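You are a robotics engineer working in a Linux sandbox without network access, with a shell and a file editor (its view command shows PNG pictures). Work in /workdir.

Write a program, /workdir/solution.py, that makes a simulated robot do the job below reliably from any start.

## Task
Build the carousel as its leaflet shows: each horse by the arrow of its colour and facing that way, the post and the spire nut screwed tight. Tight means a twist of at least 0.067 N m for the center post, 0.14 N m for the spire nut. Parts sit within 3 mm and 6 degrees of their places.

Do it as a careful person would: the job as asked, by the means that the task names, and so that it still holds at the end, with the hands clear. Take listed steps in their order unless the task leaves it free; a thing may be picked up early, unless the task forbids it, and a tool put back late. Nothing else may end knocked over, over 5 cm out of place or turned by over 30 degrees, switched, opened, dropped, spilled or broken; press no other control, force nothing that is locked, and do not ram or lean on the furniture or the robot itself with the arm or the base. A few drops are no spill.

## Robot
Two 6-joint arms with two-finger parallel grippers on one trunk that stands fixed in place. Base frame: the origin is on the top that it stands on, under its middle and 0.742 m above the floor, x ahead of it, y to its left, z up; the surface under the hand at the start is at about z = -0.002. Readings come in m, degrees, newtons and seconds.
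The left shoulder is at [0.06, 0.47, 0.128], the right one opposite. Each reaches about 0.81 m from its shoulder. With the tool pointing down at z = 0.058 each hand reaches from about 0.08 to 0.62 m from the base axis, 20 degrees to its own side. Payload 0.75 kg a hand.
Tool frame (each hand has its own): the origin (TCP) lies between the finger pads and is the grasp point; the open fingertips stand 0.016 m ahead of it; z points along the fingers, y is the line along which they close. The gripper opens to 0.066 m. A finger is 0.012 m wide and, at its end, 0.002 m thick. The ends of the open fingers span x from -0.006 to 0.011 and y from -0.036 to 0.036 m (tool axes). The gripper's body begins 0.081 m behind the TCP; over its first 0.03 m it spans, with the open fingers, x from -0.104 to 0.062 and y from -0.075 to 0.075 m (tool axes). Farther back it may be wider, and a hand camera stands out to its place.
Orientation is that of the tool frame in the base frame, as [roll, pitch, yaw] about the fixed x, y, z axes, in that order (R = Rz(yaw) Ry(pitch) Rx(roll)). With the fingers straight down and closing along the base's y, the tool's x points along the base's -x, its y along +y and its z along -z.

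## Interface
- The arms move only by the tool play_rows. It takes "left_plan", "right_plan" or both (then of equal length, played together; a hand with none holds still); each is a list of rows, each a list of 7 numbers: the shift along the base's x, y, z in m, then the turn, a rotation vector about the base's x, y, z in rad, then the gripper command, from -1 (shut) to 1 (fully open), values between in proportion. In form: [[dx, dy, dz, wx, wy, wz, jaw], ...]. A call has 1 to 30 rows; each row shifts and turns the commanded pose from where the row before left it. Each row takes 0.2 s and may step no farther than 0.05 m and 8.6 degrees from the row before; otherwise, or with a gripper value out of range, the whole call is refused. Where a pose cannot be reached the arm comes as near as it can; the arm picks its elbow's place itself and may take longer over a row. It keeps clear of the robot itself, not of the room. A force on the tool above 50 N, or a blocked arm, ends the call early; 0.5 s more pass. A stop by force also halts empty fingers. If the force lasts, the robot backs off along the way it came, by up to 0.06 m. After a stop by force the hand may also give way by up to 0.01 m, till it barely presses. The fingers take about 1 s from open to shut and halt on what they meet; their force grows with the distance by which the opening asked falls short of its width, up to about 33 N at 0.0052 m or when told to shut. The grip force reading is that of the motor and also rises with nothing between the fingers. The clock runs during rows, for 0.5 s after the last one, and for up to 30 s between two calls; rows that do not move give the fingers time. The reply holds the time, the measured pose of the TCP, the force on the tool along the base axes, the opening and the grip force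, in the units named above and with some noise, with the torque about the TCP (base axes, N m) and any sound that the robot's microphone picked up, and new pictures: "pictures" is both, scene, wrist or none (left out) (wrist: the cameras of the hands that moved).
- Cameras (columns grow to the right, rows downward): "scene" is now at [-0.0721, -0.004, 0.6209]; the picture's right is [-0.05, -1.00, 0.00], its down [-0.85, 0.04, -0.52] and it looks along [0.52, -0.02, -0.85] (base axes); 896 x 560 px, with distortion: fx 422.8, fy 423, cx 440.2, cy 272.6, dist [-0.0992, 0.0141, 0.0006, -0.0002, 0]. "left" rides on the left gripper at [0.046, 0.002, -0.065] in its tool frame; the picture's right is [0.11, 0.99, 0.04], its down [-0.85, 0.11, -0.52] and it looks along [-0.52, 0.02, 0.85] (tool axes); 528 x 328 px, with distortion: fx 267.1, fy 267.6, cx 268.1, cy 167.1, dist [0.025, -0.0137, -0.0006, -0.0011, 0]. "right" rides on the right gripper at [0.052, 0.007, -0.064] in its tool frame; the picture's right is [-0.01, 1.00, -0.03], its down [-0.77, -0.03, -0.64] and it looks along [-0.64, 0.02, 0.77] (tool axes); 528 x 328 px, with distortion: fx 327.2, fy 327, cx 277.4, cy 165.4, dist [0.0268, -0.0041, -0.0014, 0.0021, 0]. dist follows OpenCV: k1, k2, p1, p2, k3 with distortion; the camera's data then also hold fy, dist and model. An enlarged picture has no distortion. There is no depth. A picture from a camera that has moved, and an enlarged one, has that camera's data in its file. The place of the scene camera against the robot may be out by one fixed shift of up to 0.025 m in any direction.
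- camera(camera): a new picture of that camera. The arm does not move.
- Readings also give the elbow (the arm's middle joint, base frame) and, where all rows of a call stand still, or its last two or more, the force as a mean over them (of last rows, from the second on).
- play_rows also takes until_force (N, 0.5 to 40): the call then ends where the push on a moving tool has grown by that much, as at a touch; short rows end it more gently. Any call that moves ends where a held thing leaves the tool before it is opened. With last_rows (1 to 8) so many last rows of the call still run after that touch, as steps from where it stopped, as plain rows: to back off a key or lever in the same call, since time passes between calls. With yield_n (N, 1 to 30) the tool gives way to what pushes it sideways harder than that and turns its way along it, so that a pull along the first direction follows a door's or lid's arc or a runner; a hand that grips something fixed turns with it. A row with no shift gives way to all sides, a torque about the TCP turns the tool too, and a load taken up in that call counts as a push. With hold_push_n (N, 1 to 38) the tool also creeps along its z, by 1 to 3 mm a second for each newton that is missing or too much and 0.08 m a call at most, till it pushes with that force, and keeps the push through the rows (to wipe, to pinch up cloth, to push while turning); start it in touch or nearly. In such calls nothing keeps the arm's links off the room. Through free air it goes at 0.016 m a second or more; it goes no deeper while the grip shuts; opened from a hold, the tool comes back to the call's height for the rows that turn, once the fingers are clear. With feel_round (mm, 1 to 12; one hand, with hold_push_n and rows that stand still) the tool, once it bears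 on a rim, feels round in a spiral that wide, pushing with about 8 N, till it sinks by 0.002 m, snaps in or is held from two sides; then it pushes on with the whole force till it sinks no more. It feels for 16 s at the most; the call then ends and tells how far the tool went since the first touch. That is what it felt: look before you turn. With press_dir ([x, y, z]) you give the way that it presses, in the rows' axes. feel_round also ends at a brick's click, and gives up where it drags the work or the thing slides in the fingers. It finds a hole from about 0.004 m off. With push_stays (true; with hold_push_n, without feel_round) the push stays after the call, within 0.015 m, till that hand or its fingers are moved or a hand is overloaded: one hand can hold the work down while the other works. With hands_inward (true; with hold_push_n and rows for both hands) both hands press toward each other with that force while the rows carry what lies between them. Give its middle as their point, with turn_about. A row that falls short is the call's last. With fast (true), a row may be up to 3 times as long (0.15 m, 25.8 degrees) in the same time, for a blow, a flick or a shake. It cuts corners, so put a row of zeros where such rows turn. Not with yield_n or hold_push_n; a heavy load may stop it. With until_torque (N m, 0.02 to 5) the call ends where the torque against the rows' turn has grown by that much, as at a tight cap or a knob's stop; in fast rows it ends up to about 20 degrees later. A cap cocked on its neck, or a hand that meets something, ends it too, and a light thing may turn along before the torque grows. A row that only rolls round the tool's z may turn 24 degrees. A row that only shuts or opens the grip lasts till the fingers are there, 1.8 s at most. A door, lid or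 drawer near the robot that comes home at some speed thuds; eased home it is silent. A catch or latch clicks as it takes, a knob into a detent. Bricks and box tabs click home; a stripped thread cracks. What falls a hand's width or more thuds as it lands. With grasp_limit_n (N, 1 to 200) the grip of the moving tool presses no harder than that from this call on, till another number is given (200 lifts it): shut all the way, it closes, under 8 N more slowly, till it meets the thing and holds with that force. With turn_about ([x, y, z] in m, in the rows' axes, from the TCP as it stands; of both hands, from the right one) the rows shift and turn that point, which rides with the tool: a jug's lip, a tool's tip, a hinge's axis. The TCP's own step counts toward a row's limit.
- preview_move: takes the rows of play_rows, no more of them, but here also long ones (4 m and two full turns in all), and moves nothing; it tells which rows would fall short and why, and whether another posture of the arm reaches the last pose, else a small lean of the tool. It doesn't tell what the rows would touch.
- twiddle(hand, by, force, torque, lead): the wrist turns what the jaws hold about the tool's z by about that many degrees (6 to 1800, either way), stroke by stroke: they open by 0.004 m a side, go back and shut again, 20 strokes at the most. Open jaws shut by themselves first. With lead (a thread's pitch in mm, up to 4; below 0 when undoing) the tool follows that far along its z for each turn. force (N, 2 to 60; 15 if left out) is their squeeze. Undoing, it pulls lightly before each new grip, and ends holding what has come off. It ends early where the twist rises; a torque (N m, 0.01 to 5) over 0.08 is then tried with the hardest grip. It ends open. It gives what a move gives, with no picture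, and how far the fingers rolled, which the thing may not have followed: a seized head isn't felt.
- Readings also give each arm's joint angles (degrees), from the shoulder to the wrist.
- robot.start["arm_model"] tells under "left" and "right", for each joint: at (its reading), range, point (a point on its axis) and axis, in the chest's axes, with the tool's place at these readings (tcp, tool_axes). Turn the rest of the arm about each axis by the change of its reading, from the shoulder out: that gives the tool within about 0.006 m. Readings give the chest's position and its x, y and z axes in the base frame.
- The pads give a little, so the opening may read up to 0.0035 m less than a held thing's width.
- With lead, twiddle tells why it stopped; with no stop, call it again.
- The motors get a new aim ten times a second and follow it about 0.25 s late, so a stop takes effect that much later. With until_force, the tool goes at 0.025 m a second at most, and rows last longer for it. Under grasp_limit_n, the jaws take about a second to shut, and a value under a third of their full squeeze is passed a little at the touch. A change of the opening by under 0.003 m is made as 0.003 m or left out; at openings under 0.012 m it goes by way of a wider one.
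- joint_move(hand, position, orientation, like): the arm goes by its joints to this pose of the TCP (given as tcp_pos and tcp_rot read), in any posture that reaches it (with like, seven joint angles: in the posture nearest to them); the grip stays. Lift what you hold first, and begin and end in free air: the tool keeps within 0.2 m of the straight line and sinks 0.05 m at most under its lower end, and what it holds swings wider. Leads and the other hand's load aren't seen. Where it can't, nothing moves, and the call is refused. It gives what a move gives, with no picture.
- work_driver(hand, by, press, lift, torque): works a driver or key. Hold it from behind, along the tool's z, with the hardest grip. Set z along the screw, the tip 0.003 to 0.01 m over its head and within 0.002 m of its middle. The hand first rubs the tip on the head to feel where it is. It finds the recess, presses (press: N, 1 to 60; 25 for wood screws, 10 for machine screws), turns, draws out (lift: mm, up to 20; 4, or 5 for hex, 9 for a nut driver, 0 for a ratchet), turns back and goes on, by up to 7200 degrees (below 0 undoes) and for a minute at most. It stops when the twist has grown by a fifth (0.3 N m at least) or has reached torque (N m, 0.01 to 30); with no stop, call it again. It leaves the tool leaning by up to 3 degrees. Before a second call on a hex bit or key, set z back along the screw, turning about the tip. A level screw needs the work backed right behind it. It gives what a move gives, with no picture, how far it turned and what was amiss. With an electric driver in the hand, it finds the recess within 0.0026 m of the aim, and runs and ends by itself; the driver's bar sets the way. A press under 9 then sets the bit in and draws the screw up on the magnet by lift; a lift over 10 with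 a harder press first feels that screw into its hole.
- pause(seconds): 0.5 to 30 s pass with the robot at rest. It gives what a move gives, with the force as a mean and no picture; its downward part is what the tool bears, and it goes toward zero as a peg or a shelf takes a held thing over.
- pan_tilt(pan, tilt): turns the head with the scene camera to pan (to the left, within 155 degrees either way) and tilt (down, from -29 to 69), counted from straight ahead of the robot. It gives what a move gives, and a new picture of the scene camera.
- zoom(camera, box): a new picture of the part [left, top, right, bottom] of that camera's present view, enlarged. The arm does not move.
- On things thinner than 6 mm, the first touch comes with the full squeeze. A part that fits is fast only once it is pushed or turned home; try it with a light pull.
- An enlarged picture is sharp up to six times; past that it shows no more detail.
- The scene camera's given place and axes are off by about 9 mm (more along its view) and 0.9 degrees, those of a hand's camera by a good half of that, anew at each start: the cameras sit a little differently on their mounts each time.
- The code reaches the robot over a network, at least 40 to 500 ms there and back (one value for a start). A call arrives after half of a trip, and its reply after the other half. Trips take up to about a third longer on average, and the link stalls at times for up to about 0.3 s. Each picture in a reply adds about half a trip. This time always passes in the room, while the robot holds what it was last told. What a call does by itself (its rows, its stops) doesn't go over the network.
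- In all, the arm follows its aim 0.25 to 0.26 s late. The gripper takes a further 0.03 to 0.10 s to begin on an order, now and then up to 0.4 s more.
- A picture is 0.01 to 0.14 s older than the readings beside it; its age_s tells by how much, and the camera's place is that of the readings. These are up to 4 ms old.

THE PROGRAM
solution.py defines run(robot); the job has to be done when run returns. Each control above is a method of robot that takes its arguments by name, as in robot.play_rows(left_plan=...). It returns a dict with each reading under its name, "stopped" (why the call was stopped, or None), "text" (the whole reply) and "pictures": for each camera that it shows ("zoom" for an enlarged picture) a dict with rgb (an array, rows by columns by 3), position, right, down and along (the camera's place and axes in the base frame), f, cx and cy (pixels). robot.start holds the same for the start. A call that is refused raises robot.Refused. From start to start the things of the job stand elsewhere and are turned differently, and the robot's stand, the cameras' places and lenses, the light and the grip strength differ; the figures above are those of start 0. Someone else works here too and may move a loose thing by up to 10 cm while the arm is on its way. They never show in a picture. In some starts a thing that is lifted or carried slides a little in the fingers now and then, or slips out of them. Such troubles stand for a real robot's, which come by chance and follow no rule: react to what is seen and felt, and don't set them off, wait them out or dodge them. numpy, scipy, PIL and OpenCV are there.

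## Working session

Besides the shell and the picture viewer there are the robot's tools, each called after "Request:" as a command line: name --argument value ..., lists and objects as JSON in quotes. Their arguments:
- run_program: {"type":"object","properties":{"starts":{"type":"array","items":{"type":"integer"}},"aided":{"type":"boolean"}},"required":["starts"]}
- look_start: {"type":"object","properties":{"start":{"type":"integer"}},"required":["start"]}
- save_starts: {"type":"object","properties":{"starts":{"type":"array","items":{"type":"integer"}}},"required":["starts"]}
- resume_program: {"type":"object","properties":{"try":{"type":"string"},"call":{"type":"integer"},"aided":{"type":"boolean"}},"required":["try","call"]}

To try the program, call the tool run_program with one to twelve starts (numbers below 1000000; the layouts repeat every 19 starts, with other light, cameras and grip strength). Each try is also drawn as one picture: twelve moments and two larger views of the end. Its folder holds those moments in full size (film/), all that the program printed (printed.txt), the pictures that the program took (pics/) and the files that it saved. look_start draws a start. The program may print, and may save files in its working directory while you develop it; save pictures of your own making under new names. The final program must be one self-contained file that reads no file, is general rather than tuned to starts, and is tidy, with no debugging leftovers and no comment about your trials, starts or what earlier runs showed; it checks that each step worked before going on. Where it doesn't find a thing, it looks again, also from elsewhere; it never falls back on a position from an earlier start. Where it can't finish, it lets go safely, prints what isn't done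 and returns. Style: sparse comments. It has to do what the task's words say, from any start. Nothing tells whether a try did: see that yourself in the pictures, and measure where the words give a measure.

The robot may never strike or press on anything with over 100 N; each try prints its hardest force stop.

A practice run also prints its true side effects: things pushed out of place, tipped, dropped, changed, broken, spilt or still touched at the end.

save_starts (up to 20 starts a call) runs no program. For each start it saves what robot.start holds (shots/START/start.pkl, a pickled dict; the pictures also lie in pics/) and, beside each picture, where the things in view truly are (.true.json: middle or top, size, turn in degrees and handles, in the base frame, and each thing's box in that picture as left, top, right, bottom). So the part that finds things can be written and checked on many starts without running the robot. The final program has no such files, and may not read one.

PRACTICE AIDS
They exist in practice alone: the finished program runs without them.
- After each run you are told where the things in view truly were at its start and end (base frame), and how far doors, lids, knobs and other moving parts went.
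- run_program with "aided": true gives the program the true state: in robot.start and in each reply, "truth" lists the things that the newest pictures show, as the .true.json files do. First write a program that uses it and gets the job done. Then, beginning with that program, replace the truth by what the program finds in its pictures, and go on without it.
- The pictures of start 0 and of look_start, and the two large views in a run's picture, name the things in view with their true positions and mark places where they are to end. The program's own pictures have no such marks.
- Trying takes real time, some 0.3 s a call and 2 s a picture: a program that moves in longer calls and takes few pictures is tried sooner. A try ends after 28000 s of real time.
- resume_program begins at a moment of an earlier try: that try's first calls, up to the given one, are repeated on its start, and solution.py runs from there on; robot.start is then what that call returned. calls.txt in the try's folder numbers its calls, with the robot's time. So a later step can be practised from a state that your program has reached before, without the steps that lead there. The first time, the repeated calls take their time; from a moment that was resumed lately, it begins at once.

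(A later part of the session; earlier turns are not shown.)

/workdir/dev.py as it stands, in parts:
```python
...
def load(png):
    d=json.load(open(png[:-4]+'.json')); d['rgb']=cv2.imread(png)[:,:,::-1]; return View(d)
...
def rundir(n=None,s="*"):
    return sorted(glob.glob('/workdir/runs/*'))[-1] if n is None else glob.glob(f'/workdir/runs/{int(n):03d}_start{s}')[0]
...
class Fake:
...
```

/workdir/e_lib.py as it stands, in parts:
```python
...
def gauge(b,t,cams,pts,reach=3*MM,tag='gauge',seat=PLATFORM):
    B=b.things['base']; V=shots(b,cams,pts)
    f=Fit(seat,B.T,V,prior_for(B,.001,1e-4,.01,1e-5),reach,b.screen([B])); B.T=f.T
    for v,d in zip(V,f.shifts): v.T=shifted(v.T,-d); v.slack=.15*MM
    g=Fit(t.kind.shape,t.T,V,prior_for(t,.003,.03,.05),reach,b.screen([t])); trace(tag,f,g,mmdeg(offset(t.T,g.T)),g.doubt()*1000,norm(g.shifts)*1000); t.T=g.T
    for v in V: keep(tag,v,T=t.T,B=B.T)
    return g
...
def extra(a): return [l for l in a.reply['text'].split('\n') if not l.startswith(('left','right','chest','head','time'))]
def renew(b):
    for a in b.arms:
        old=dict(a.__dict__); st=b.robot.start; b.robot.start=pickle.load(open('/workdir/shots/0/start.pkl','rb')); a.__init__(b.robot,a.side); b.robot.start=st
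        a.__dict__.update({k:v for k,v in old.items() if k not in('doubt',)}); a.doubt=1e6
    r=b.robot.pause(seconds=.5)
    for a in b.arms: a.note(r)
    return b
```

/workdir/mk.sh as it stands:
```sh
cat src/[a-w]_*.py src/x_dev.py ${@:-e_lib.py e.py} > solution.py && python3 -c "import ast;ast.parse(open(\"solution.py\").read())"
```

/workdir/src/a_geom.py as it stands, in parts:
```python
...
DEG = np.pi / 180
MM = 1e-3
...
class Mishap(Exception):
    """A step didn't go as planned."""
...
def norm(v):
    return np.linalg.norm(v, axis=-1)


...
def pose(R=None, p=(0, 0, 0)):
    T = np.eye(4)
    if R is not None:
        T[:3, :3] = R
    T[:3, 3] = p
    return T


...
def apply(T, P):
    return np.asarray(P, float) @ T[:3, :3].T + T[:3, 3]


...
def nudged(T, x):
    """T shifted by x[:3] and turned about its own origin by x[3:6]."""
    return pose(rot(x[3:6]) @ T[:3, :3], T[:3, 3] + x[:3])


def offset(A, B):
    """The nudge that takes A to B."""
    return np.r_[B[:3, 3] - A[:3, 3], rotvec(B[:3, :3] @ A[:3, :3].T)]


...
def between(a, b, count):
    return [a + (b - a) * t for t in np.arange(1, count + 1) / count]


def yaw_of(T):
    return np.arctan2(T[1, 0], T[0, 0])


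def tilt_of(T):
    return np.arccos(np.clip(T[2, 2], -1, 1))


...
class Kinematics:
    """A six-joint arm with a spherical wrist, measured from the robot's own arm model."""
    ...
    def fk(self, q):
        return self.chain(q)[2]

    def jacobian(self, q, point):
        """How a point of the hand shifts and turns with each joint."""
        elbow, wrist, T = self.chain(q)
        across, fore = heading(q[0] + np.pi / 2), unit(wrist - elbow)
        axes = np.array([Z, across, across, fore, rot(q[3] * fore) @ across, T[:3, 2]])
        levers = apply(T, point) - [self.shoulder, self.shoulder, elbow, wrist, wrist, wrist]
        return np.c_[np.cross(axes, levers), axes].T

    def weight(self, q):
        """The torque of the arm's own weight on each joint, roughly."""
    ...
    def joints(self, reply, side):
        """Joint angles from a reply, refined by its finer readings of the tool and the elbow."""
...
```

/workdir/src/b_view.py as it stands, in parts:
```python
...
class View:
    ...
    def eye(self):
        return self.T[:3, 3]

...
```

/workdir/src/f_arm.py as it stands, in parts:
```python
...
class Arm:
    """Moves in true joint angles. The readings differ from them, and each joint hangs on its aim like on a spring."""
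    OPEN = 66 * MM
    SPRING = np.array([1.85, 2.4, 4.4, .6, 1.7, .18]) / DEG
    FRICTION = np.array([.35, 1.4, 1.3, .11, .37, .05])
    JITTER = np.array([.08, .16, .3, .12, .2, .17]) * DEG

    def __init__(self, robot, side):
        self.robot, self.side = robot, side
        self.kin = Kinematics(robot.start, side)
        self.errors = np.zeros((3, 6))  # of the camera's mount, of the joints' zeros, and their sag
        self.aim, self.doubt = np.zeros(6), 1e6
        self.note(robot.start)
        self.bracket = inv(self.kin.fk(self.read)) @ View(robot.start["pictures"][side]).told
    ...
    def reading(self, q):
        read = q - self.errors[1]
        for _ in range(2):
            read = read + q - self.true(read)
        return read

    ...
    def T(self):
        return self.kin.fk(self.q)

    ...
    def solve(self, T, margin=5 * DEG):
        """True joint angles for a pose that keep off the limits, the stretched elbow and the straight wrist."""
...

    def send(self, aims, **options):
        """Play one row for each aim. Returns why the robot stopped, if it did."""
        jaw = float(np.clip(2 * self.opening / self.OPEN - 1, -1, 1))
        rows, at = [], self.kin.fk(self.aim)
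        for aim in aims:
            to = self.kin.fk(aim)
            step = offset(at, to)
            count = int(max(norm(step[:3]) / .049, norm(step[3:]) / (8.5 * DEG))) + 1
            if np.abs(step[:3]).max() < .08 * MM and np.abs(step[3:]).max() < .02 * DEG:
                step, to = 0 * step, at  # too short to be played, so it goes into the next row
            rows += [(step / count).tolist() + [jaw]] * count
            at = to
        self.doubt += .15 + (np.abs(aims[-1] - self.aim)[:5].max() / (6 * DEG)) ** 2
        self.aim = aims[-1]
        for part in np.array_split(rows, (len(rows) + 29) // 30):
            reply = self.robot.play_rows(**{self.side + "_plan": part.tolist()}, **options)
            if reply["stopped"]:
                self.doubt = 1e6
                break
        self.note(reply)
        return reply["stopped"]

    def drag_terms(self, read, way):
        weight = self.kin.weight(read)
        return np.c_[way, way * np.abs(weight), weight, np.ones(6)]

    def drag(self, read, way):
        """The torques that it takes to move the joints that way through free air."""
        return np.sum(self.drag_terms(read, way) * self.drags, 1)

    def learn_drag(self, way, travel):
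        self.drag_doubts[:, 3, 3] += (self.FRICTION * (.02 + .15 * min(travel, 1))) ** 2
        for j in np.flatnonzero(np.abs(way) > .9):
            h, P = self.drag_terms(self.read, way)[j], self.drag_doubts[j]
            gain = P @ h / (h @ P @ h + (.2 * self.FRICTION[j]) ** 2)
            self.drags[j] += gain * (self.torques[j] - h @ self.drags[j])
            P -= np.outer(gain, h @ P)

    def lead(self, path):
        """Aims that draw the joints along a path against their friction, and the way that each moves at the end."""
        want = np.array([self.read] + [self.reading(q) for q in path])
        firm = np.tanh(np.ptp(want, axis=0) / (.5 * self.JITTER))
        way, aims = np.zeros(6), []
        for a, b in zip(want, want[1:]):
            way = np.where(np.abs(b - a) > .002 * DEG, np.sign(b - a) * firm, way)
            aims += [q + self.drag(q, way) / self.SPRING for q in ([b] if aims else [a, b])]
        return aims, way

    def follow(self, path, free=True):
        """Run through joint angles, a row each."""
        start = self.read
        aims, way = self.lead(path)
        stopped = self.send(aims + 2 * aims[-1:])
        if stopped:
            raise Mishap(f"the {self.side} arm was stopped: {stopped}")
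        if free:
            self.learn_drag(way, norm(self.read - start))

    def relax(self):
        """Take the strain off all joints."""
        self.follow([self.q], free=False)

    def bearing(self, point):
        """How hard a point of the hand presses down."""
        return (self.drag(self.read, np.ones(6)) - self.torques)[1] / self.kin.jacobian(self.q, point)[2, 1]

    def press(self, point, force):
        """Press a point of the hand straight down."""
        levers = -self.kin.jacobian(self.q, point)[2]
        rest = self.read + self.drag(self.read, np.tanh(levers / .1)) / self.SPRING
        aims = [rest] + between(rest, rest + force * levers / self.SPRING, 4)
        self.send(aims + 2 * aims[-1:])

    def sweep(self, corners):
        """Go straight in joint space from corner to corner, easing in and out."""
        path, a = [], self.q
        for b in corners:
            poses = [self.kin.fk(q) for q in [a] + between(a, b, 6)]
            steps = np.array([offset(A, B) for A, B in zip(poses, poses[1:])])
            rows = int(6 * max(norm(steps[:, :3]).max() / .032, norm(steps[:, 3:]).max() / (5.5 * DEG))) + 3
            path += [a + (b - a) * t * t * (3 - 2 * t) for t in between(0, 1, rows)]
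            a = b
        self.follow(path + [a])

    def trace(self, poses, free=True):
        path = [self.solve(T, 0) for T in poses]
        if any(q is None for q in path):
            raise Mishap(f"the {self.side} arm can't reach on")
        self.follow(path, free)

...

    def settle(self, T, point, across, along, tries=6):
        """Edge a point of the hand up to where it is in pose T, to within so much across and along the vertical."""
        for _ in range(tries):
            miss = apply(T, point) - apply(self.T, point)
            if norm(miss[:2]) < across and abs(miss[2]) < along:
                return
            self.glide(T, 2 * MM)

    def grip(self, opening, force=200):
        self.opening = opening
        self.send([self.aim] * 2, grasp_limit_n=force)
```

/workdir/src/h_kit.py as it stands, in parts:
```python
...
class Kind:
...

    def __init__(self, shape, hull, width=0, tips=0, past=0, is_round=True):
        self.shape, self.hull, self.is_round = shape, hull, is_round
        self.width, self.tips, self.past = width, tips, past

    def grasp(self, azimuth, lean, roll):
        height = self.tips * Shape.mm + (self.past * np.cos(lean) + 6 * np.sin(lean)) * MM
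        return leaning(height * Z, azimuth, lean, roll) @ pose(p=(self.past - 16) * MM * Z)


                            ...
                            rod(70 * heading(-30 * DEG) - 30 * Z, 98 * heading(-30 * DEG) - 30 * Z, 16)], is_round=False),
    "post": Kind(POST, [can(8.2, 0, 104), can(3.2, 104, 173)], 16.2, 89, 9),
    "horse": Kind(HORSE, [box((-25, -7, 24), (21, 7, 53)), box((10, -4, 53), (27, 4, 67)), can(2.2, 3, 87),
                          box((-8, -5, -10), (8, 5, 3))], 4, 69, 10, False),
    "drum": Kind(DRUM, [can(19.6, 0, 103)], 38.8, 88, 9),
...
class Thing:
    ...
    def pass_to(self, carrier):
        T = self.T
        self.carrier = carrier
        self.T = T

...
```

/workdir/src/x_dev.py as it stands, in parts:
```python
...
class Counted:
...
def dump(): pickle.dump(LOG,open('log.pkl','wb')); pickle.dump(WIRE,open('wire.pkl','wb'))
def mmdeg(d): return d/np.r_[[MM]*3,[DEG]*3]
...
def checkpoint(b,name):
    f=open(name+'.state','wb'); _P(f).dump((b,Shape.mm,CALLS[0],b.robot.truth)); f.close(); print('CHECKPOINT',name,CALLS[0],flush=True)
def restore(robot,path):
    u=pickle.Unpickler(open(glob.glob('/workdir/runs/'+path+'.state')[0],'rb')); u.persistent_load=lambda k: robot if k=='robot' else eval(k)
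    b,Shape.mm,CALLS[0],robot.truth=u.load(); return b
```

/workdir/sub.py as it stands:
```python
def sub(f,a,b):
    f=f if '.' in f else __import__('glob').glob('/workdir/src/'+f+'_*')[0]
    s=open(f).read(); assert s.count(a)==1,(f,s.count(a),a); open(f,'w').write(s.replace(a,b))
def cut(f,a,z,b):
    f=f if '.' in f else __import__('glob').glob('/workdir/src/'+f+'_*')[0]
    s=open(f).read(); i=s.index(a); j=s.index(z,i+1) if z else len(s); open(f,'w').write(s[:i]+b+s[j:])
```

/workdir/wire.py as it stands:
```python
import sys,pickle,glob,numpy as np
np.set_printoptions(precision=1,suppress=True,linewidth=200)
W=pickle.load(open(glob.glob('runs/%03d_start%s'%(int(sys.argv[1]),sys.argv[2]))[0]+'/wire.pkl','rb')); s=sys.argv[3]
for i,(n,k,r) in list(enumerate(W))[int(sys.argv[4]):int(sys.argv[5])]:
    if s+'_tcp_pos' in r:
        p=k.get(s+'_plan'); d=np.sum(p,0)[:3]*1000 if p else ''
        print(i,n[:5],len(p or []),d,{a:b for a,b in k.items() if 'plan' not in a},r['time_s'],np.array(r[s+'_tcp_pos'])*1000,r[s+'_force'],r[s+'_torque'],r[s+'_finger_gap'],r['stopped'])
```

Request:
resume_program --try "017_start0" --call 107 --aided true

```text
start 0: the program ran to its end; ended at 260 s after 23 calls; force stops 0; side effects: mb post is still touched; picture: runs/020_start0/film.png
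truly, at the start (base frame, m): carousel base middle [0.336, 0.009, 0.034], turned -102.0 degrees; white carousel horse middle [0.153, 0.357, 0.056], turned 9.0 degrees; blue carousel horse middle [0.183, 0.171, 0.056], turned 9.0 degrees; yellow carousel horse middle [0.161, 0.311, 0.056], turned 9.0 degrees; black carousel horse middle [0.19, 0.124, 0.056], turned 9.0 degrees; pink carousel horse middle [0.168, 0.264, 0.056], turned 9.0 degrees; green carousel horse middle [0.175, 0.217, 0.056], turned 9.0 degrees; mirror drum middle [0.35, 0.308, 0.051], turned -136.0 degrees; ceiling disc middle [0.325, -0.194, 0.015], turned -78.0 degrees; striped canopy middle [0.317, -0.417, 0.021], turned 33.0 degrees; canopy collar middle [0.494, -0.195, 0.004], turned 9.0 degrees; center post middle [0.289, 0.183, 0.093], turned 150.0 degrees; spire nut middle [0.469, -0.127, 0.009], turned 145.0 degrees; post holder middle [0.289, 0.183, 0.014], turned -92.0 degrees; horse holder middle [0.17, 0.24, 0.008], turned -81.0 degrees; carousel leaflet middle [0.632, -0.068, 0.127], turned -80.0 degrees
truly, at the end (base frame, m): carousel base middle [0.334, 0.01, 0.036], turned -102.0 degrees; white carousel horse middle [0.153, 0.357, 0.056], turned 9.0 degrees; blue carousel horse middle [0.183, 0.17, 0.056], turned 9.0 degrees; yellow carousel horse middle [0.161, 0.31, 0.056], turned 9.0 degrees; black carousel horse middle [0.19, 0.124, 0.056], turned 9.0 degrees; pink carousel horse middle [0.168, 0.264, 0.056], turned 9.0 degrees; green carousel horse middle [0.286, 0.046, 0.099], turned -132.0 degrees; mirror drum middle [0.35, 0.308, 0.051], turned -136.0 degrees; ceiling disc middle [0.325, -0.194, 0.015], turned -78.0 degrees; striped canopy middle [0.317, -0.417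, 0.021], turned 33.0 degrees; center post middle [0.327, 0.011, 0.151], turned 55.0 degrees; spire nut middle [0.469, -0.127, 0.009], turned 145.0 degrees; post holder middle [0.289, 0.183, 0.014], turned -92.0 degrees; carousel leaflet middle [0.632, -0.068, 0.127], turned -80.0 degrees; horse holder middle [0.17, 0.24, 0.008], turned -81.0 degrees
c109 to 18 [-1.63 -0.4  13.77  0.26  0.46] bear -11.95 [-0.13 -4.3   0.32  0.02  0.17 -0.02] [] None
c110 to 15 [-0.65  0.17 14.37  0.19  0.15] bear -11.89 [ 0.04 -4.26  0.33  0.1  -0.27  0.  ] [] None
c111 to 18 [-1.36  1.96 16.48  0.46  0.22] bear -8.00 [ 0.11 -2.19 -2.04  0.09  0.31  0.03] [] None
c112 to 15 [ 0.08 -0.49 15.55 -0.07  0.06] bear -11.62 [-0.14 -4.13  0.11  0.12 -0.28 -0.03] [] None
c113 to 8 [ 0.33 -0.84 11.81 -0.4  -0.12] bear -9.55 [-0.13 -3.05  0.67  0.11 -0.37 -0.04] [] None
c114 press [-1.12  0.86  3.22  0.41  0.41] bear 4.10 [-0.17  4.18  2.55 -0.01  0.42  0.06] [] None
c117 gauge [#1 0.86 0.90 0.76 n611 st0] [#2 0.87 0.88 0.75 n238 st0] [ 0.87 -0.7   0.19 -0.49 -0.47  0.  ] [0.12 0.13 0.19] [0.04 0.01 0.04]
c117 seen [-0.02  0.01  3.41 -0.08 -0.05] bear 4.10 [-0.17  4.18  2.55 -0.01  0.42  0.06] [] None
CHECKPOINT on 117
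c118 turn [-0.86 -0.36  3.4  -0.46  0.56] bear 1.37 [ 0.29  2.74  1.76 -0.29 -0.31  0.08] [] None
c119 turn [-2.01 -0.85  3.17 -0.74  1.36] bear 3.07 [ 0.05  3.64  0.44 -0.5   0.6   0.08] [] None
c120 turn [-3.17 -1.    3.17 -0.78  2.11] bear 2.50 [ 0.23  3.33  1.93 -0.35 -0.17  0.07] [] None
c121 turn [-4.51 -1.19  3.02 -0.91  2.91] bear 1.32 [ 0.33  2.71  0.89 -0.2  -0.23  0.08] [] None
c124 gauge [#3 0.88 0.90 0.73 n547 st0] [#4 0.90 0.86 0.75 n242 st5] [ 4.41  1.17  0.14  0.74 -2.93  0.01] [0.12 0.12 0.19] [0.03 0.05 0.03]
c124 seen [-0.02  0.05  3.15 -0.18 -0.02] bear 1.32 [ 0.33  2.71  0.89 -0.2  -0.23  0.08] [] None
c125 relax [-0.49  0.29  3.18 -0.22  0.26] bear -6.83 [ 0.3  -1.59 -0.75 -0.16 -0.13  0.04] [] None
c126 pull [ 0.12 -0.3  10.43 -0.47 -0.12] bear -11.08 [-0.08 -3.85 -3.87  0.11  0.35 -0.06] [] None
c130 gauge [#5 0.84 0.74 0.62 n451 st2] [#6 0.95 0.90 0.74 n245 st0] [-0.37  0.78 -1.35  0.63  0.21 -0.  ] [0.12 0.12 0.19] [0.08 0.06 0.06]
c130 seen [-0.06 -0.05  3.45  0.17  0.51] bear -8.36 [ 0.13 -2.4  -1.15 -0.15  0.19 -0.03] [] None
c130 [-1.4   0.23  0.   -0.    0.   -0.48]
```

```bash
cd /workdir && cat > t.py <<'E'
from dev import *
for s in ('left','right'):
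    F=Fake(0); k=Kinematics(F.start,s); D=[]
    def obs(r):
        q=k.joints(r,s); J=k.jacobian(q,[0,0,-k.hand]); return q,-J.T@np.r_[r.get(s+'_mean force',r[s+'_force']),r[s+'_torque']],k.weight(q)
    last=obs(F.start)
    for n in (14,17,20):
      for name,kw,r in pickle.load(open(rundir(n)+'/wire.pkl','rb')):
        if s+'_plan' in kw:
            o=obs(r); C=np.eye(4)
            for row in kw[s+'_plan']: C=nudged(C,np.array(row[:6]))
            if 'hold_push_n' not in kw: D.append((last,C,o))
            last=o
    def res(x):
        cm=lambda o:k.fk(o[0]+o[1]/Arm.SPRING*(1+x[6:12])-x[:6]*DEG*o[2])
        out=[]
        for a,C,b in D:
            A=cm(a); out.append(mmdeg(offset(pose(C[:3,:3]@A[:3,:3],A[:3,3]+C[:3,3]),cm(b)))/[1,1,1,.2,.2,.2])
        return np.r_[np.ravel(out),x[:6]/1,x[6:]/.2]
    x=least_squares(res,np.zeros(12),loss='soft_l1').x; print(s,len(D),x)
    for y in (0*x,x): print(res(y)[:-12].reshape(-1,6).std(0)*[1,1,1,.2,.2,.2])
    if s=='right':
      for d,r in zip(D,res(x)[:-12].reshape(-1,6)): print(mmdeg(offset(np.eye(4),d[1])),r*[1,1,1,.2,.2,.2])
E
python3 t.py
```

```text
left 53 [ 0.    0.11  0.14  0.95  0.01 -0.68 -0.52 -0.25 -0.28 -0.78 -0.66 -0.71]
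[1.25 1.17 4.63 0.75 0.54 0.48]
[0.91 1.04 2.25 0.31 0.23 0.23]
right 17 [ 0.    0.15  0.1   0.42  0.6   0.98 -0.28 -0.06  0.06 -0.02  0.   -0.6 ]
[1.53 1.62 6.17 0.85 0.82 0.81]
[0.69 1.08 1.19 0.24 0.27 0.3 ]
[ -40.94 -356.     96.31    0.5   -21.3     0.06] [-1.4  -0.53 -1.69  0.17  0.13  0.02]
[ 115.11  403.74 -155.75  -18.85    6.73  120.34] [ 1.17  0.78  0.28 -0.21 -0.17 -0.19]
[-75.66   1.98  37.61   6.62  35.95 -77.06] [-0.54  1.71  2.13  0.21 -0.68  0.68]
[-40.29  -5.26  33.    -4.8   52.51 -56.66] [ 0.69 -1.59 -2.02 -0.22  0.61 -0.54]
[ -19.48  -51.44 -138.97  -33.08  -59.88   87.59] [-0.77  0.7   1.4   0.09  0.12  0.02]
[ -2.81  91.99  70.2  -45.21 -43.8   78.82] [ 0.14  1.15  0.65  0.11 -0.07  0.28]
[ -4.99 -13.57 152.98 -31.48 -13.51  49.02] [ 0.24 -0.77 -1.01  0.26  0.12 -0.3 ]
[  24.71  117.93 -155.47  -16.83   -8.04  -48.33] [ 0.06  0.18  0.49 -0.44 -0.02  0.15]
[-60.58 -66.48  58.96  80.37  13.25 -49.66] [-0.42  0.64 -2.15 -0.32 -0.28  0.31]
[-96.91 -93.55  22.75  44.37  35.71 -74.  ] [ 1.14 -1.45  1.39  0.26 -0.16 -0.24]
[202.33 126.75 -93.97  -1.1   50.71 -63.71] [-0.72 -0.42 -0.12  0.15  0.29 -0.12]
[ -19.65 -162.65  198.67   33.03   -8.01   30.28] [-0.25  1.74  0.52 -0.27 -0.29  0.01]
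[ 37.49  49.52 -76.62  -6.18  18.94 -23.69] [ 0.25 -1.78 -0.95  0.19 -0.05 -0.15]
[ -65.79 -408.16   49.01  -43.32  -68.17   48.98] [ 1.04  1.33  0.93  0.18 -0.01 -0.3 ]
[  16.7   437.36 -222.74   26.39   28.46   63.6 ] [ 0.13 -0.68 -0.04 -0.19 -0.16  0.05]
[ -15.02 -435.91  221.39  -26.24  -30.02  -64.96] [ 0.22 -0.23 -0.5   0.14 -0.23  0.49]
[  51.09  392.78 -249.86   40.14   22.98   69.62] [ 0.01  0.17 -0.1  -0.38  0.18 -0.23]
```

```bash
cd /workdir && python3 - <<'E'
from sub import *
sub('f',"    JITTER = ","    SAG = np.array([0, .15, .12, .6, .5, 0]) * DEG\n    JITTER = ")
sub('f',"rows, at = [], self.kin.fk(self.aim)","rows, at = [], self.command(self.aim)")
sub('f',"to = self.kin.fk(aim)","to = self.command(aim)")
sub('f',"    def send(",'''    def command(self, aim):
        return self.kin.fk(aim - self.SAG * self.kin.weight(aim))

    def send(''')
E
cat > e.py <<'E'
def run(robot):
    try: go(restore(Counted(robot),'020_start0/on'))
    finally: dump()
def go(b):
    a=b.arms[0]; t=b.things['post']; B=b.things['base']; S=B.T; B0=B.T
    cams=[b.scene,a.other.camera]; t.pass_to(B); a.load=None; P=7*MM*Z
    def st(tag): trace(tag,(apply(a.T,P)-B.T[:3,3])*1000,'roll',a.q[5]/DEG,'tilt',180-tilt_of(a.T)/DEG,'bear',a.bearing(P),a.torques,extra(a),a.reply['stopped'])
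    pts=np.vstack([apply(t.T,[[0,0,.04]]),apply(S,[[.06,0,0],[-.06,0,0],[0,.06,0],[0,-.06,0]])])
    def G(az): return pose(p=t.T[:3,3])@t.kind.grasp(az,0,0)
    def turn(by,pace,**o):
        az=yaw_of(a.T); aims,w=a.lead([a.solve(G(x),0) for x in between(az,az-by*DEG,int(abs(by)/pace))]); a.send(aims+2*aims[-1:],**o); st('turn %g'%by); return a.reply['stopped']
    def look(): gauge(b,t,cams,pts); trace('height',t.local[2,3]*1000,mmdeg(offset(B0,B.T)))
    a.relax(); st('relax'); a.grip(0,10)
    for i in range(12):
        if turn(120,6,until_torque=.06): break
        t.local[2,3]-=.43*MM
        a.grip(.026); turn(-120,8); a.grip(0,10); st('grip')
        if i%3==2: look()
    look(); checkpoint(b,'down')
    a.grip(0); a.press(P,10); st('press')
    for i in range(10):
        a.send([a.aim+np.r_[0,0,0,0,0,k*DEG] for k in (1,2,2,2)]); st('twist')
        if i%5==4: look()
E
sh mk.sh
```

```text
(no output)
```

Request:
resume_program --try "020_start0" --call 117 --aided true

```text
start 0: the program ran to its end; ended at 437 s after 76 calls; force stops 0; side effects: none; picture: runs/021_start0/film.png
truly, at the start (base frame, m): carousel base middle [0.336, 0.009, 0.034], turned -102.0 degrees; white carousel horse middle [0.153, 0.357, 0.056], turned 9.0 degrees; blue carousel horse middle [0.183, 0.171, 0.056], turned 9.0 degrees; yellow carousel horse middle [0.161, 0.311, 0.056], turned 9.0 degrees; black carousel horse middle [0.19, 0.124, 0.056], turned 9.0 degrees; pink carousel horse middle [0.168, 0.264, 0.056], turned 9.0 degrees; green carousel horse middle [0.175, 0.217, 0.056], turned 9.0 degrees; mirror drum middle [0.35, 0.308, 0.051], turned -136.0 degrees; ceiling disc middle [0.325, -0.194, 0.015], turned -78.0 degrees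; striped canopy middle [0.317, -0.417, 0.021], turned 33.0 degrees; canopy collar middle [0.494, -0.195, 0.004], turned 9.0 degrees; center post middle [0.289, 0.183, 0.093], turned 150.0 degrees; spire nut middle [0.469, -0.127, 0.009], turned 145.0 degrees; post holder middle [0.289, 0.183, 0.014], turned -92.0 degrees; horse holder middle [0.17, 0.24, 0.008], turned -81.0 degrees; carousel leaflet middle [0.632, -0.068, 0.127], turned -80.0 degrees
truly, at the end (base frame, m): carousel base middle [0.319, 0.016, 0.034], turned 62.0 degrees; white carousel horse middle [0.153, 0.357, 0.056], turned 9.0 degrees; blue carousel horse middle [0.183, 0.17, 0.056], turned 9.0 degrees; yellow carousel horse middle [0.161, 0.31, 0.056], turned 9.0 degrees; black carousel horse middle [0.19, 0.124, 0.056], turned 9.0 degrees; pink carousel horse middle [0.168, 0.264, 0.056], turned 9.0 degrees; green carousel horse middle [0.355, -0.032, 0.097], turned 32.0 degrees; mirror drum middle [0.35, 0.308, 0.051], turned -136.0 degrees; ceiling disc middle [0.324, -0.197, 0.015], turned -79.0 degrees; striped canopy middle [0.317, -0.417, 0.021], turned 33.0 degrees; canopy collar middle [0.494, -0.195, 0.004], turned 9.0 degrees; center post middle [0.45, -0.117, 0.006], turned -89.0 degrees; spire nut middle [0.469, -0.135, 0.009], turned -130.0 degrees; post holder middle [0.289, 0.183, 0.014], turned -92.0 degrees; carousel leaflet middle [0.632, -0.068, 0.127], turned -80.0 degrees; horse holder middle [0.17, 0.24, 0.008], turned -81.0 degrees
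.07  0.07] [] None
c168 turn -120 [ 6.25  4.19 93.94] roll -3.30 tilt 0.60 bear -3.09 [-0.01  0.38  1.15  0.05 -0.3  -0.02] [] None
c169 grip [ 6.27  4.15 93.91] roll -3.30 tilt 0.60 bear -3.13 [ 0.1   0.36  1.3  -0.07 -0.34  0.01] [] None
c170 turn 120 [ 4.71  5.29 99.33] roll 116.46 tilt 0.62 bear -8.73 [ 0.23 -2.58 -1.6  -0.02  0.35  0.04] [] None
c172 turn -120 [ 4.93  4.35 93.8 ] roll -3.63 tilt 0.22 bear -1.53 [ 0.21  1.2   1.05  0.12  0.26 -0.06] [] None
c173 grip [ 4.71  4.68 94.04] roll -3.63 tilt 0.31 bear -0.91 [ 0.21  1.53 -1.13 -0.06  0.3   0.02] [] None
c175 gauge [#7 0.30 0.21 n152 st0] [#8 0.06 0.24 n20 st0] [-0.21  0.85  0.72  0.58  0.34  0.08] [0.3  0.83 0.82] [0. 0.]
c175 height -3.59 [-1.76  1.44  0.   -0.   -0.    1.29]
c177 gauge [#9 0.30 0.21 n153 st0] [#10 0.06 0.23 n19 st0] [-0.    0.33 -0.01  0.24 -0.    0.03] [0.3  0.64 0.83] [0. 0.]
c177 height -3.60 [-1.78  1.41  0.   -0.   -0.    1.27]
CHECKPOINT down 177
c179 press [ 5.08  4.71 70.28] roll -3.63 tilt 2.85 bear 0.27 [-0.31  2.16  0.57  0.03  0.31  0.03] [] None
c180 twist [ 4.93  4.69 70.07] roll -1.75 tilt 2.86 bear -0.62 [-0.14  1.69  0.62  0.13 -0.13  0.05] [] None
c181 twist [ 4.67  5.15 66.03] roll 0.22 tilt 3.32 bear -1.85 [-0.06  1.05  0.09 -0.07 -0.3   0.02] [] None
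c182 twist [ 4.66  5.15 66.02] roll 2.22 tilt 3.32 bear -2.39 [ 0.23  0.76  0.55 -0.09 -0.12  0.05] [] None
c183 twist [ 4.65  5.17 65.93] roll 4.27 tilt 3.33 bear -2.34 [-0.11  0.79  0.51 -0.05 -0.11  0.05] [] None
c184 twist [ 4.63  5.17 65.93] roll 6.12 tilt 3.33 bear -2.15 [ 0.09  0.89  0.61 -0.08 -0.14  0.04] [] None
c186 gauge [#11 0.30 0.21 n142 st0] [#12 0.04 0.25 n16 st0] [-0.    0.37  0.02  0.27 -0.04  0.03] [0.46 1.11 2.98] [0. 0.]
c186 height -3.58 [-1.8   1.41  0.   -0.   -0.    1.28]
c187 twist [ 4.68  5.15 65.94] roll 8.11 tilt 3.32 bear -2.44 [-0.14  0.74  0.55 -0.03 -0.13  0.06] [] None
c188 twist [ 4.66  5.16 65.76] roll 10.21 tilt 3.33 bear -2.68 [ 0.16  0.62  0.3  -0.05 -0.09  0.06] [] None
c189 twist [ 4.64  5.18 65.76] roll 12.31 tilt 3.34 bear -2.15 [ 0.04  0.89 -0.13 -0.02  0.25  0.07] [] None
c190 twist [ 4.63  5.19 65.75] roll 13.91 tilt 3.35 bear -2.17 [-0.    0.88 -0.09 -0.03  0.21  0.06] [] None
c191 twist [ 4.63  5.16 65.76] roll 16.12 tilt 3.34 bear -2.42 [ 0.03  0.75 -0.14 -0.05  0.23  0.07] [] None
c193 gauge [#13 0.30 0.21 n141 st0] [#14 0.04 0.21 n14 st0] [ 0.01  0.63  0.05  0.49 -0.    0.05] [0.52 0.99 2.97] [0. 0.]
c193 height -3.53 [-1.81  1.42  0.   -0.   -0.    1.3 ]
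```

```bash
cd /workdir && head -22 runs/021_start0/printed.txt | cut -c1-200
```

```text
c118 relax [  0.39  -0.39 104.01] roll -2.31 tilt 0.58 bear -5.81 [ 0.03 -1.06  0.68 -0.02 -0.45  0.01] [] None
c120 turn 120 [ -0.1    1.76 110.05] roll 117.72 tilt 0.05 bear -11.61 [-0.07 -4.11 -3.03  0.13  0.06 -0.01] [] None
c122 turn -120 [-0.57 -1.21 94.33] roll -2.00 tilt 0.72 bear -1.77 [-0.13  1.08  2.18 -0.07  0.27 -0.04] [] None
c123 grip [-0.12 -0.81 94.37] roll -2.31 tilt 0.77 bear -2.99 [-0.13  0.44 -0.46 -0.22 -0.27  0.03] [] None
c124 turn 120 [ -0.06   0.46 104.52] roll 117.58 tilt 0.30 bear -14.79 [-0.1  -5.8  -3.59 -0.09  0.31  0.05] [] None
c126 turn -120 [ 1.99 -1.1  92.79] roll -2.67 tilt 0.61 bear -1.93 [-0.38  0.99  1.46  0.1   0.26 -0.03] [] None
c127 grip [ 0.01 -2.27 92.78] roll -2.64 tilt 0.93 bear -2.27 [ 0.05  0.81  2.    0.16 -0.4  -0.01] [] None
c128 turn 120 [  0.15   0.44 115.31] roll 117.28 tilt 0.75 bear -8.19 [-0.17 -2.32 -1.3  -0.13 -0.27  0.06] [] None
c130 turn -120 [ 0.81 -1.29 97.68] roll -2.41 tilt 0.45 bear -2.65 [ 0.08  0.61  0.76  0.07 -0.25 -0.04] [] None
c131 grip [ 0.78 -1.32 97.68] roll -2.76 tilt 0.48 bear -2.84 [ 0.15  0.51  1.23 -0.09 -0.29  0.01] [] None
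c133 gauge [#1 0.29 0.21 n150 st6] [#2 0.06 0.26 n27 st16] [ 4.48  0.58 -0.91 -0.96 -6.28  0.01] [0.24 0.52 0.31] [0.01 0.02]
c133 height 1.21 [-1.13  1.03  0.   -0.   -0.    1.13]
c134 turn 120 [  5.72   1.14 107.38] roll 117.30 tilt 1.29 bear -10.93 [ 0.11 -3.78  0.71 -0.11 -0.33  0.02] [] None
c136 turn -120 [ 4.69 -1.44 92.71] roll -2.33 tilt 0.34 bear -4.58 [ 0.34 -0.41  0.08 -0.11  0.16 -0.08] [] None
c137 grip [ 4.27 -0.91 90.69] roll -2.63 tilt 0.53 bear -5.39 [ 0.05 -0.84  0.11  0.01  0.28  0.02] [] None
c138 turn 120 [  4.3    1.11 107.43] roll 117.53 tilt 0.64 bear -9.58 [ 0.07 -3.05 -1.79 -0.11  0.29  0.06] [] None
c140 turn -120 [ 5.43 -0.85 96.12] roll -2.34 tilt 0.20 bear -2.23 [ 0.12  0.83  1.36  0.04 -0.06 -0.04] [] None
c141 grip [ 5.43 -0.85 96.03] roll -2.64 tilt 0.20 bear -2.84 [ 0.1   0.51  0.49 -0.09  0.06 -0.02] [] None
c142 turn 120 [  3.28  -1.2  108.65] roll 117.19 tilt 1.09 bear -10.15 [ 0.08 -3.37  0.25 -0.1  -0.3   0.06] [] None
c144 turn -120 [ 4.78  0.23 93.46] roll -2.31 tilt 0.53 bear -2.77 [ 0.12  0.55  0.84  0.01  0.23 -0.06] [] None
c145 grip [ 3.98  1.64 93.41] roll -2.31 tilt 0.90 bear -2.19 [ 0.16  0.86 -0.52 -0.12  0.29  0.06] [] None
c147 gauge [#3 0.30 0.21 n152 st0] [#4 0.05 0.20 n19 st5] [-0.03  3.8   1.1   3.05 -0.04  0.34] [0.45 0.28 0.41] [0.01 0.  ]
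```

```bash
cd /workdir && python3 wire.py 21 0 left 0 14; sed -n '/def command/,/def sweep/p' src/f_arm.py | head -5; python3 - <<'E'
from dev import *
class R: start={}; Refused=Exception
b=restore(Counted(R),'020_start0/on'); a=b.arms[0]; print(a.drags, a.kin.weight(a.read), a.doubt, (a.aim-a.read)/DEG, a.torques/a.SPRING/DEG)
E
```

```text
0 play_ 4 [ 0.5  0.  20.1] {} 248.0 [325.6   8.8 170.8] [7.7, -13.9, 6.7] [0.4, 0.21, 0.01] 0.0155 None
1 play_ 2 [0. 0. 0.] {'grasp_limit_n': 10} 249.0 [325.6   8.8 170.8] [1.0, -1.9, -2.0] [0.24, 0.06, 0.05] 0.016 None
2 play_ 23 [-1.6  1.6 10.3] {'until_torque': 0.06} 255.8 [325.2  11.  176.9] [-4.3, 6.4, -12.0] [-0.12, 0.08, -0.01] 0.016 None
3 play_ 2 [0. 0. 0.] {'grasp_limit_n': 200} 257.0 [324.9  10.5 176.9] [1.6, -2.3, -3.7] [0.37, 0.07, 0.03] 0.026 None
4 play_ 18 [ -0.3  -3.2 -30.2] {} 261.1 [324.7   8.1 161.2] [-8.3, 14.9, -5.9] [-0.2, -0.2, -0.03] 0.026 None
5 play_ 2 [0. 0. 0.] {'grasp_limit_n': 10} 262.9 [325.3   8.5 161.2] [0.7, -2.1, 1.9] [0.34, -0.05, 0.03] 0.0161 None
6 play_ 23 [ 0.1  2.9 30.6] {'until_torque': 0.06} 270.1 [325.4   9.7 171.4] [-8.1, 12.3, -17.5] [-0.23, -0.23, 0.05] 0.0161 None
7 play_ 2 [0. 0. 0.] {'grasp_limit_n': 200} 271.3 [325.5   9.  177.4] [11.6, -18.6, 3.4] [0.34, 0.09, 0.04] 0.026 None
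8 play_ 18 [  1.6  -2.  -33.1] {} 275.5 [327.4   8.2 159.6] [2.6, -4.0, 3.5] [-0.27, -0.05, -0.03] 0.026 None
9 play_ 2 [0. 0. 0.] {'grasp_limit_n': 10} 277.2 [325.2   7.1 159.7] [12.3, -21.3, 13.3] [0.26, 0.34, -0.02] 0.0162 None
10 play_ 23 [-2.1  2.2 31.2] {'until_torque': 0.06} 282.4 [325.5   9.8 182.2] [6.9, -11.4, 3.8] [0.3, 0.03, 0.06] 0.0161 None
11 play_ 2 [0. 0. 0.] {'grasp_limit_n': 200} 283.6 [325.2   9.9 182.2] [-2.8, 4.7, -6.4] [-0.2, -0.21, 0.01] 0.026 None
12 play_ 18 [  1.6  -2.  -28.4] {} 287.8 [326.    7.9 164.5] [4.1, -6.1, 5.1] [0.18, 0.18, -0.04] 0.026 None
13 play_ 2 [0. 0. 0.] {'grasp_limit_n': 10} 290.0 [326.    7.9 164.5] [6.3, -10.5, 6.6] [0.29, 0.07, 0.01] 0.0 None
    def command(self, aim):
        return self.kin.fk(aim - self.SAG * self.kin.weight(aim))

    def send(self, aims, **options):
        """Play one row for each aim. Returns why the robot stopped, if it did."""
[[ 0.21  0.    0.    0.02]
 [ 1.62  0.18 -0.13 -0.02]
 [ 0.73  0.12 -0.17 -0.15]
 [ 0.07  0.    0.   -0.  ]
 [ 0.3   0.    0.    0.01]
 [ 0.05  0.   -0.    0.  ]] [ 0.    8.46  3.61  0.    0.08 -0.  ] 0.5882957234915487 [-0.05  1.5   0.22  0.01  0.25  0.19] [-0.09  1.74  0.58 -0.02  0.25  0.31]
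```

View /workdir/runs/021_start0/film.png

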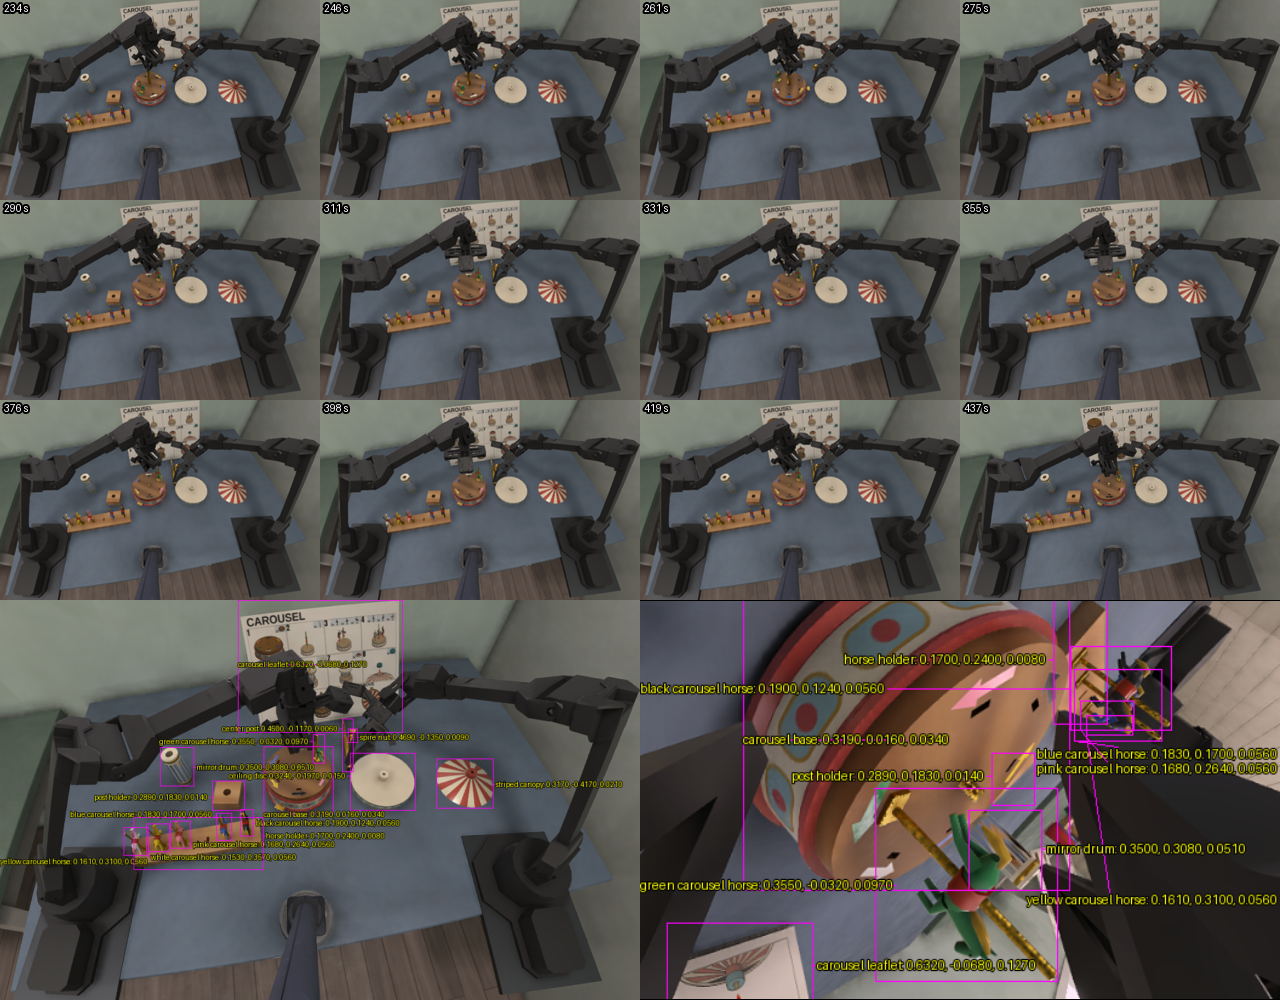

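```bash
cd /workdir
python3 - <<'E'
from sub import *
cut('f','    def drag(self','    def relax(','''    def drag(self, read, way):
        """The torques that it takes to move the joints that way through free air."""
        torques = np.sum(self.drag_terms(read, way) * self.drags, 1)
        return torques + self.load.kind.weight * self.kin.jacobian(read, 0 * Z)[2] if self.load else torques

    def learn_drag(self, way, moved):
        self.drag_doubts[:, 3, 3] += (self.FRICTION * (.03 + .1 * min(norm(moved), 1))) ** 2
        surprise = self.torques - self.drag(self.read, way)
        for j in np.flatnonzero((np.abs(way) > .6) & (way * moved > 2 * self.JITTER)):
            h, P = self.drag_terms(self.read, way)[j], self.drag_doubts[j]
            gain = P @ h / (h @ P @ h + (.2 * self.FRICTION[j]) ** 2)
            self.drags[j] += gain * surprise[j]
            P -= np.outer(gain, h @ P)

    def lead(self, path):
        """Aims that draw the joints along a path against their friction, and the way that each moves at the end."""
        want = np.array([self.read] + [self.reading(q) for q in path])
        slack = (self.drag(self.read, np.ones(6)) - self.drag(self.read, np.zeros(6))) / self.SPRING
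        needed = np.tanh(np.ptp(want, axis=0) / (.5 * self.JITTER))
        aims = []
        for a, b in zip(want, want[1:]):
            shaken = .65 * self.JITTER * np.log(np.minimum(len(want), 1 + self.JITTER / (np.abs(b - a) + 1e-9)))
            way = np.sign(b - a) * needed * np.clip(1 - shaken / slack, 0, 1)  # the jitter helps a slow joint along
            aims += [q + self.drag(q, way) / self.SPRING for q in ([b] if aims else [a, b])]
        return aims, way

    def follow(self, path, free=True):
        """Run through joint angles, a row each."""
        start = self.read
        aims, way = self.lead(path)
        stopped = self.send(aims + 2 * aims[-1:])
        if stopped:
            raise Mishap(f"the {self.side} arm was stopped: {stopped}")
        if free:
            self.learn_drag(way, self.read - start)

''')
cut('f','    def press(','    def sweep(','''    def press(self, point, force, poses=(), **options):
        """Press a point of the hand straight down, and go on through some poses like that."""
        levers = -self.kin.jacobian(self.q, point)[2]
        aims = self.lead([self.q] * 3 + self.path(poses))[0]
        want = [self.read] * 4 + [self.reading(q) for q in self.path(poses)]
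        for i, (aim, q) in enumerate(zip(aims, want)):
            aim[1] = q[1] + self.drag(q, np.ones(6))[1] / self.SPRING[1]
            aim += min(i / 3, 1) * force * levers / self.SPRING
        return self.send(aims + 2 * aims[-1:], **options)

''')
cut('f','    def trace(','    def settle(','''    def path(self, poses):
        path = [self.solve(T, 0) for T in poses]
        if any(q is None for q in path):
            raise Mishap(f"the {self.side} arm can't reach on")
        return path

    def glide(self, T, pace=6 * MM, free=True):
        """Go along a straight line, by pace each row."""
        A = self.T
        step = offset(A, T)
        rows = int(max(norm(step[:3]), .08 * norm(step[3:])) / pace) + 1
        self.follow(self.path([nudged(A, step * t) for t in between(0, 1, rows)]), free)

''')
sub('f',"self.follow(path + [a])","self.follow(path)")
sub('h',"width=0, tips=0, past=0, is_round=True):","width=0, tips=0, past=0, weight=.1, is_round=True):")
sub('h',"self.width, self.tips, self.past = width, tips, past","self.width, self.tips, self.past, self.weight = width, tips, past, weight")
sub('h',"16.2, 89, 9)","16.2, 89, 9, 1.5)")
sub('h',"4, 69, 10, False)","4, 69, 10, is_round=False)")
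sub('e_lib.py',"if k not in('doubt',)","if k not in('doubt','drags','drag_doubts')")
E
cat > e.py <<'E'
def run(robot):
    try: go(renew(restore(Counted(robot),'020_start0/on')))
    finally: dump()
def go(b):
    a=b.arms[0]; t=b.things['post']; B=b.things['base']; S=B.T; B0=B.T
    cams=[b.scene,a.other.camera]; t.pass_to(B); a.load=None; P=7*MM*Z
    def st(tag): trace(tag,(apply(a.T,P)-B.T[:3,3])*1000,'roll %.1f'%(a.q[5]/DEG),'bear %.1f'%a.bearing(P),a.torques[3:],*extra(a))
    pts=np.vstack([apply(t.T,[[0,0,.04]]),apply(S,[[.06,0,0],[-.06,0,0],[0,.06,0],[0,-.06,0]])])
    def G(az): return pose(p=t.T[:3,3])@t.kind.grasp(az,0,0)
    def arc(by,pace):
        az=yaw_of(a.T); return [G(x) for x in between(az,az-by*DEG,int(abs(by)/pace))]
    def look():
        g=gauge(b,t,cams,pts); trace('height',t.local[2,3]*1000,mmdeg(offset(B0,B.T))); assert g.share>.5
    a.relax(); st('relax'); a.grip(0,10)
    for i in range(12):
        s=a.press(P,4,arc(120,6),until_torque=.06); st('turn')
        if s: break
        t.local[2,3]-=.43*MM; a.relax()
        a.grip(.026); a.follow(a.path(arc(-120,8))); st('back'); a.grip(0,10)
        if i%3==0: look()
    look(); checkpoint(b,'down')
    a.grip(0); a.press(P,10); st('press')
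    for i in range(8):
        a.send([a.aim+np.r_[0,0,0,0,0,k*DEG] for k in (1,2,2,2)]); st('twist')
        if i%4==3: look()
E
sh mk.sh
```

```text
(no output)
```

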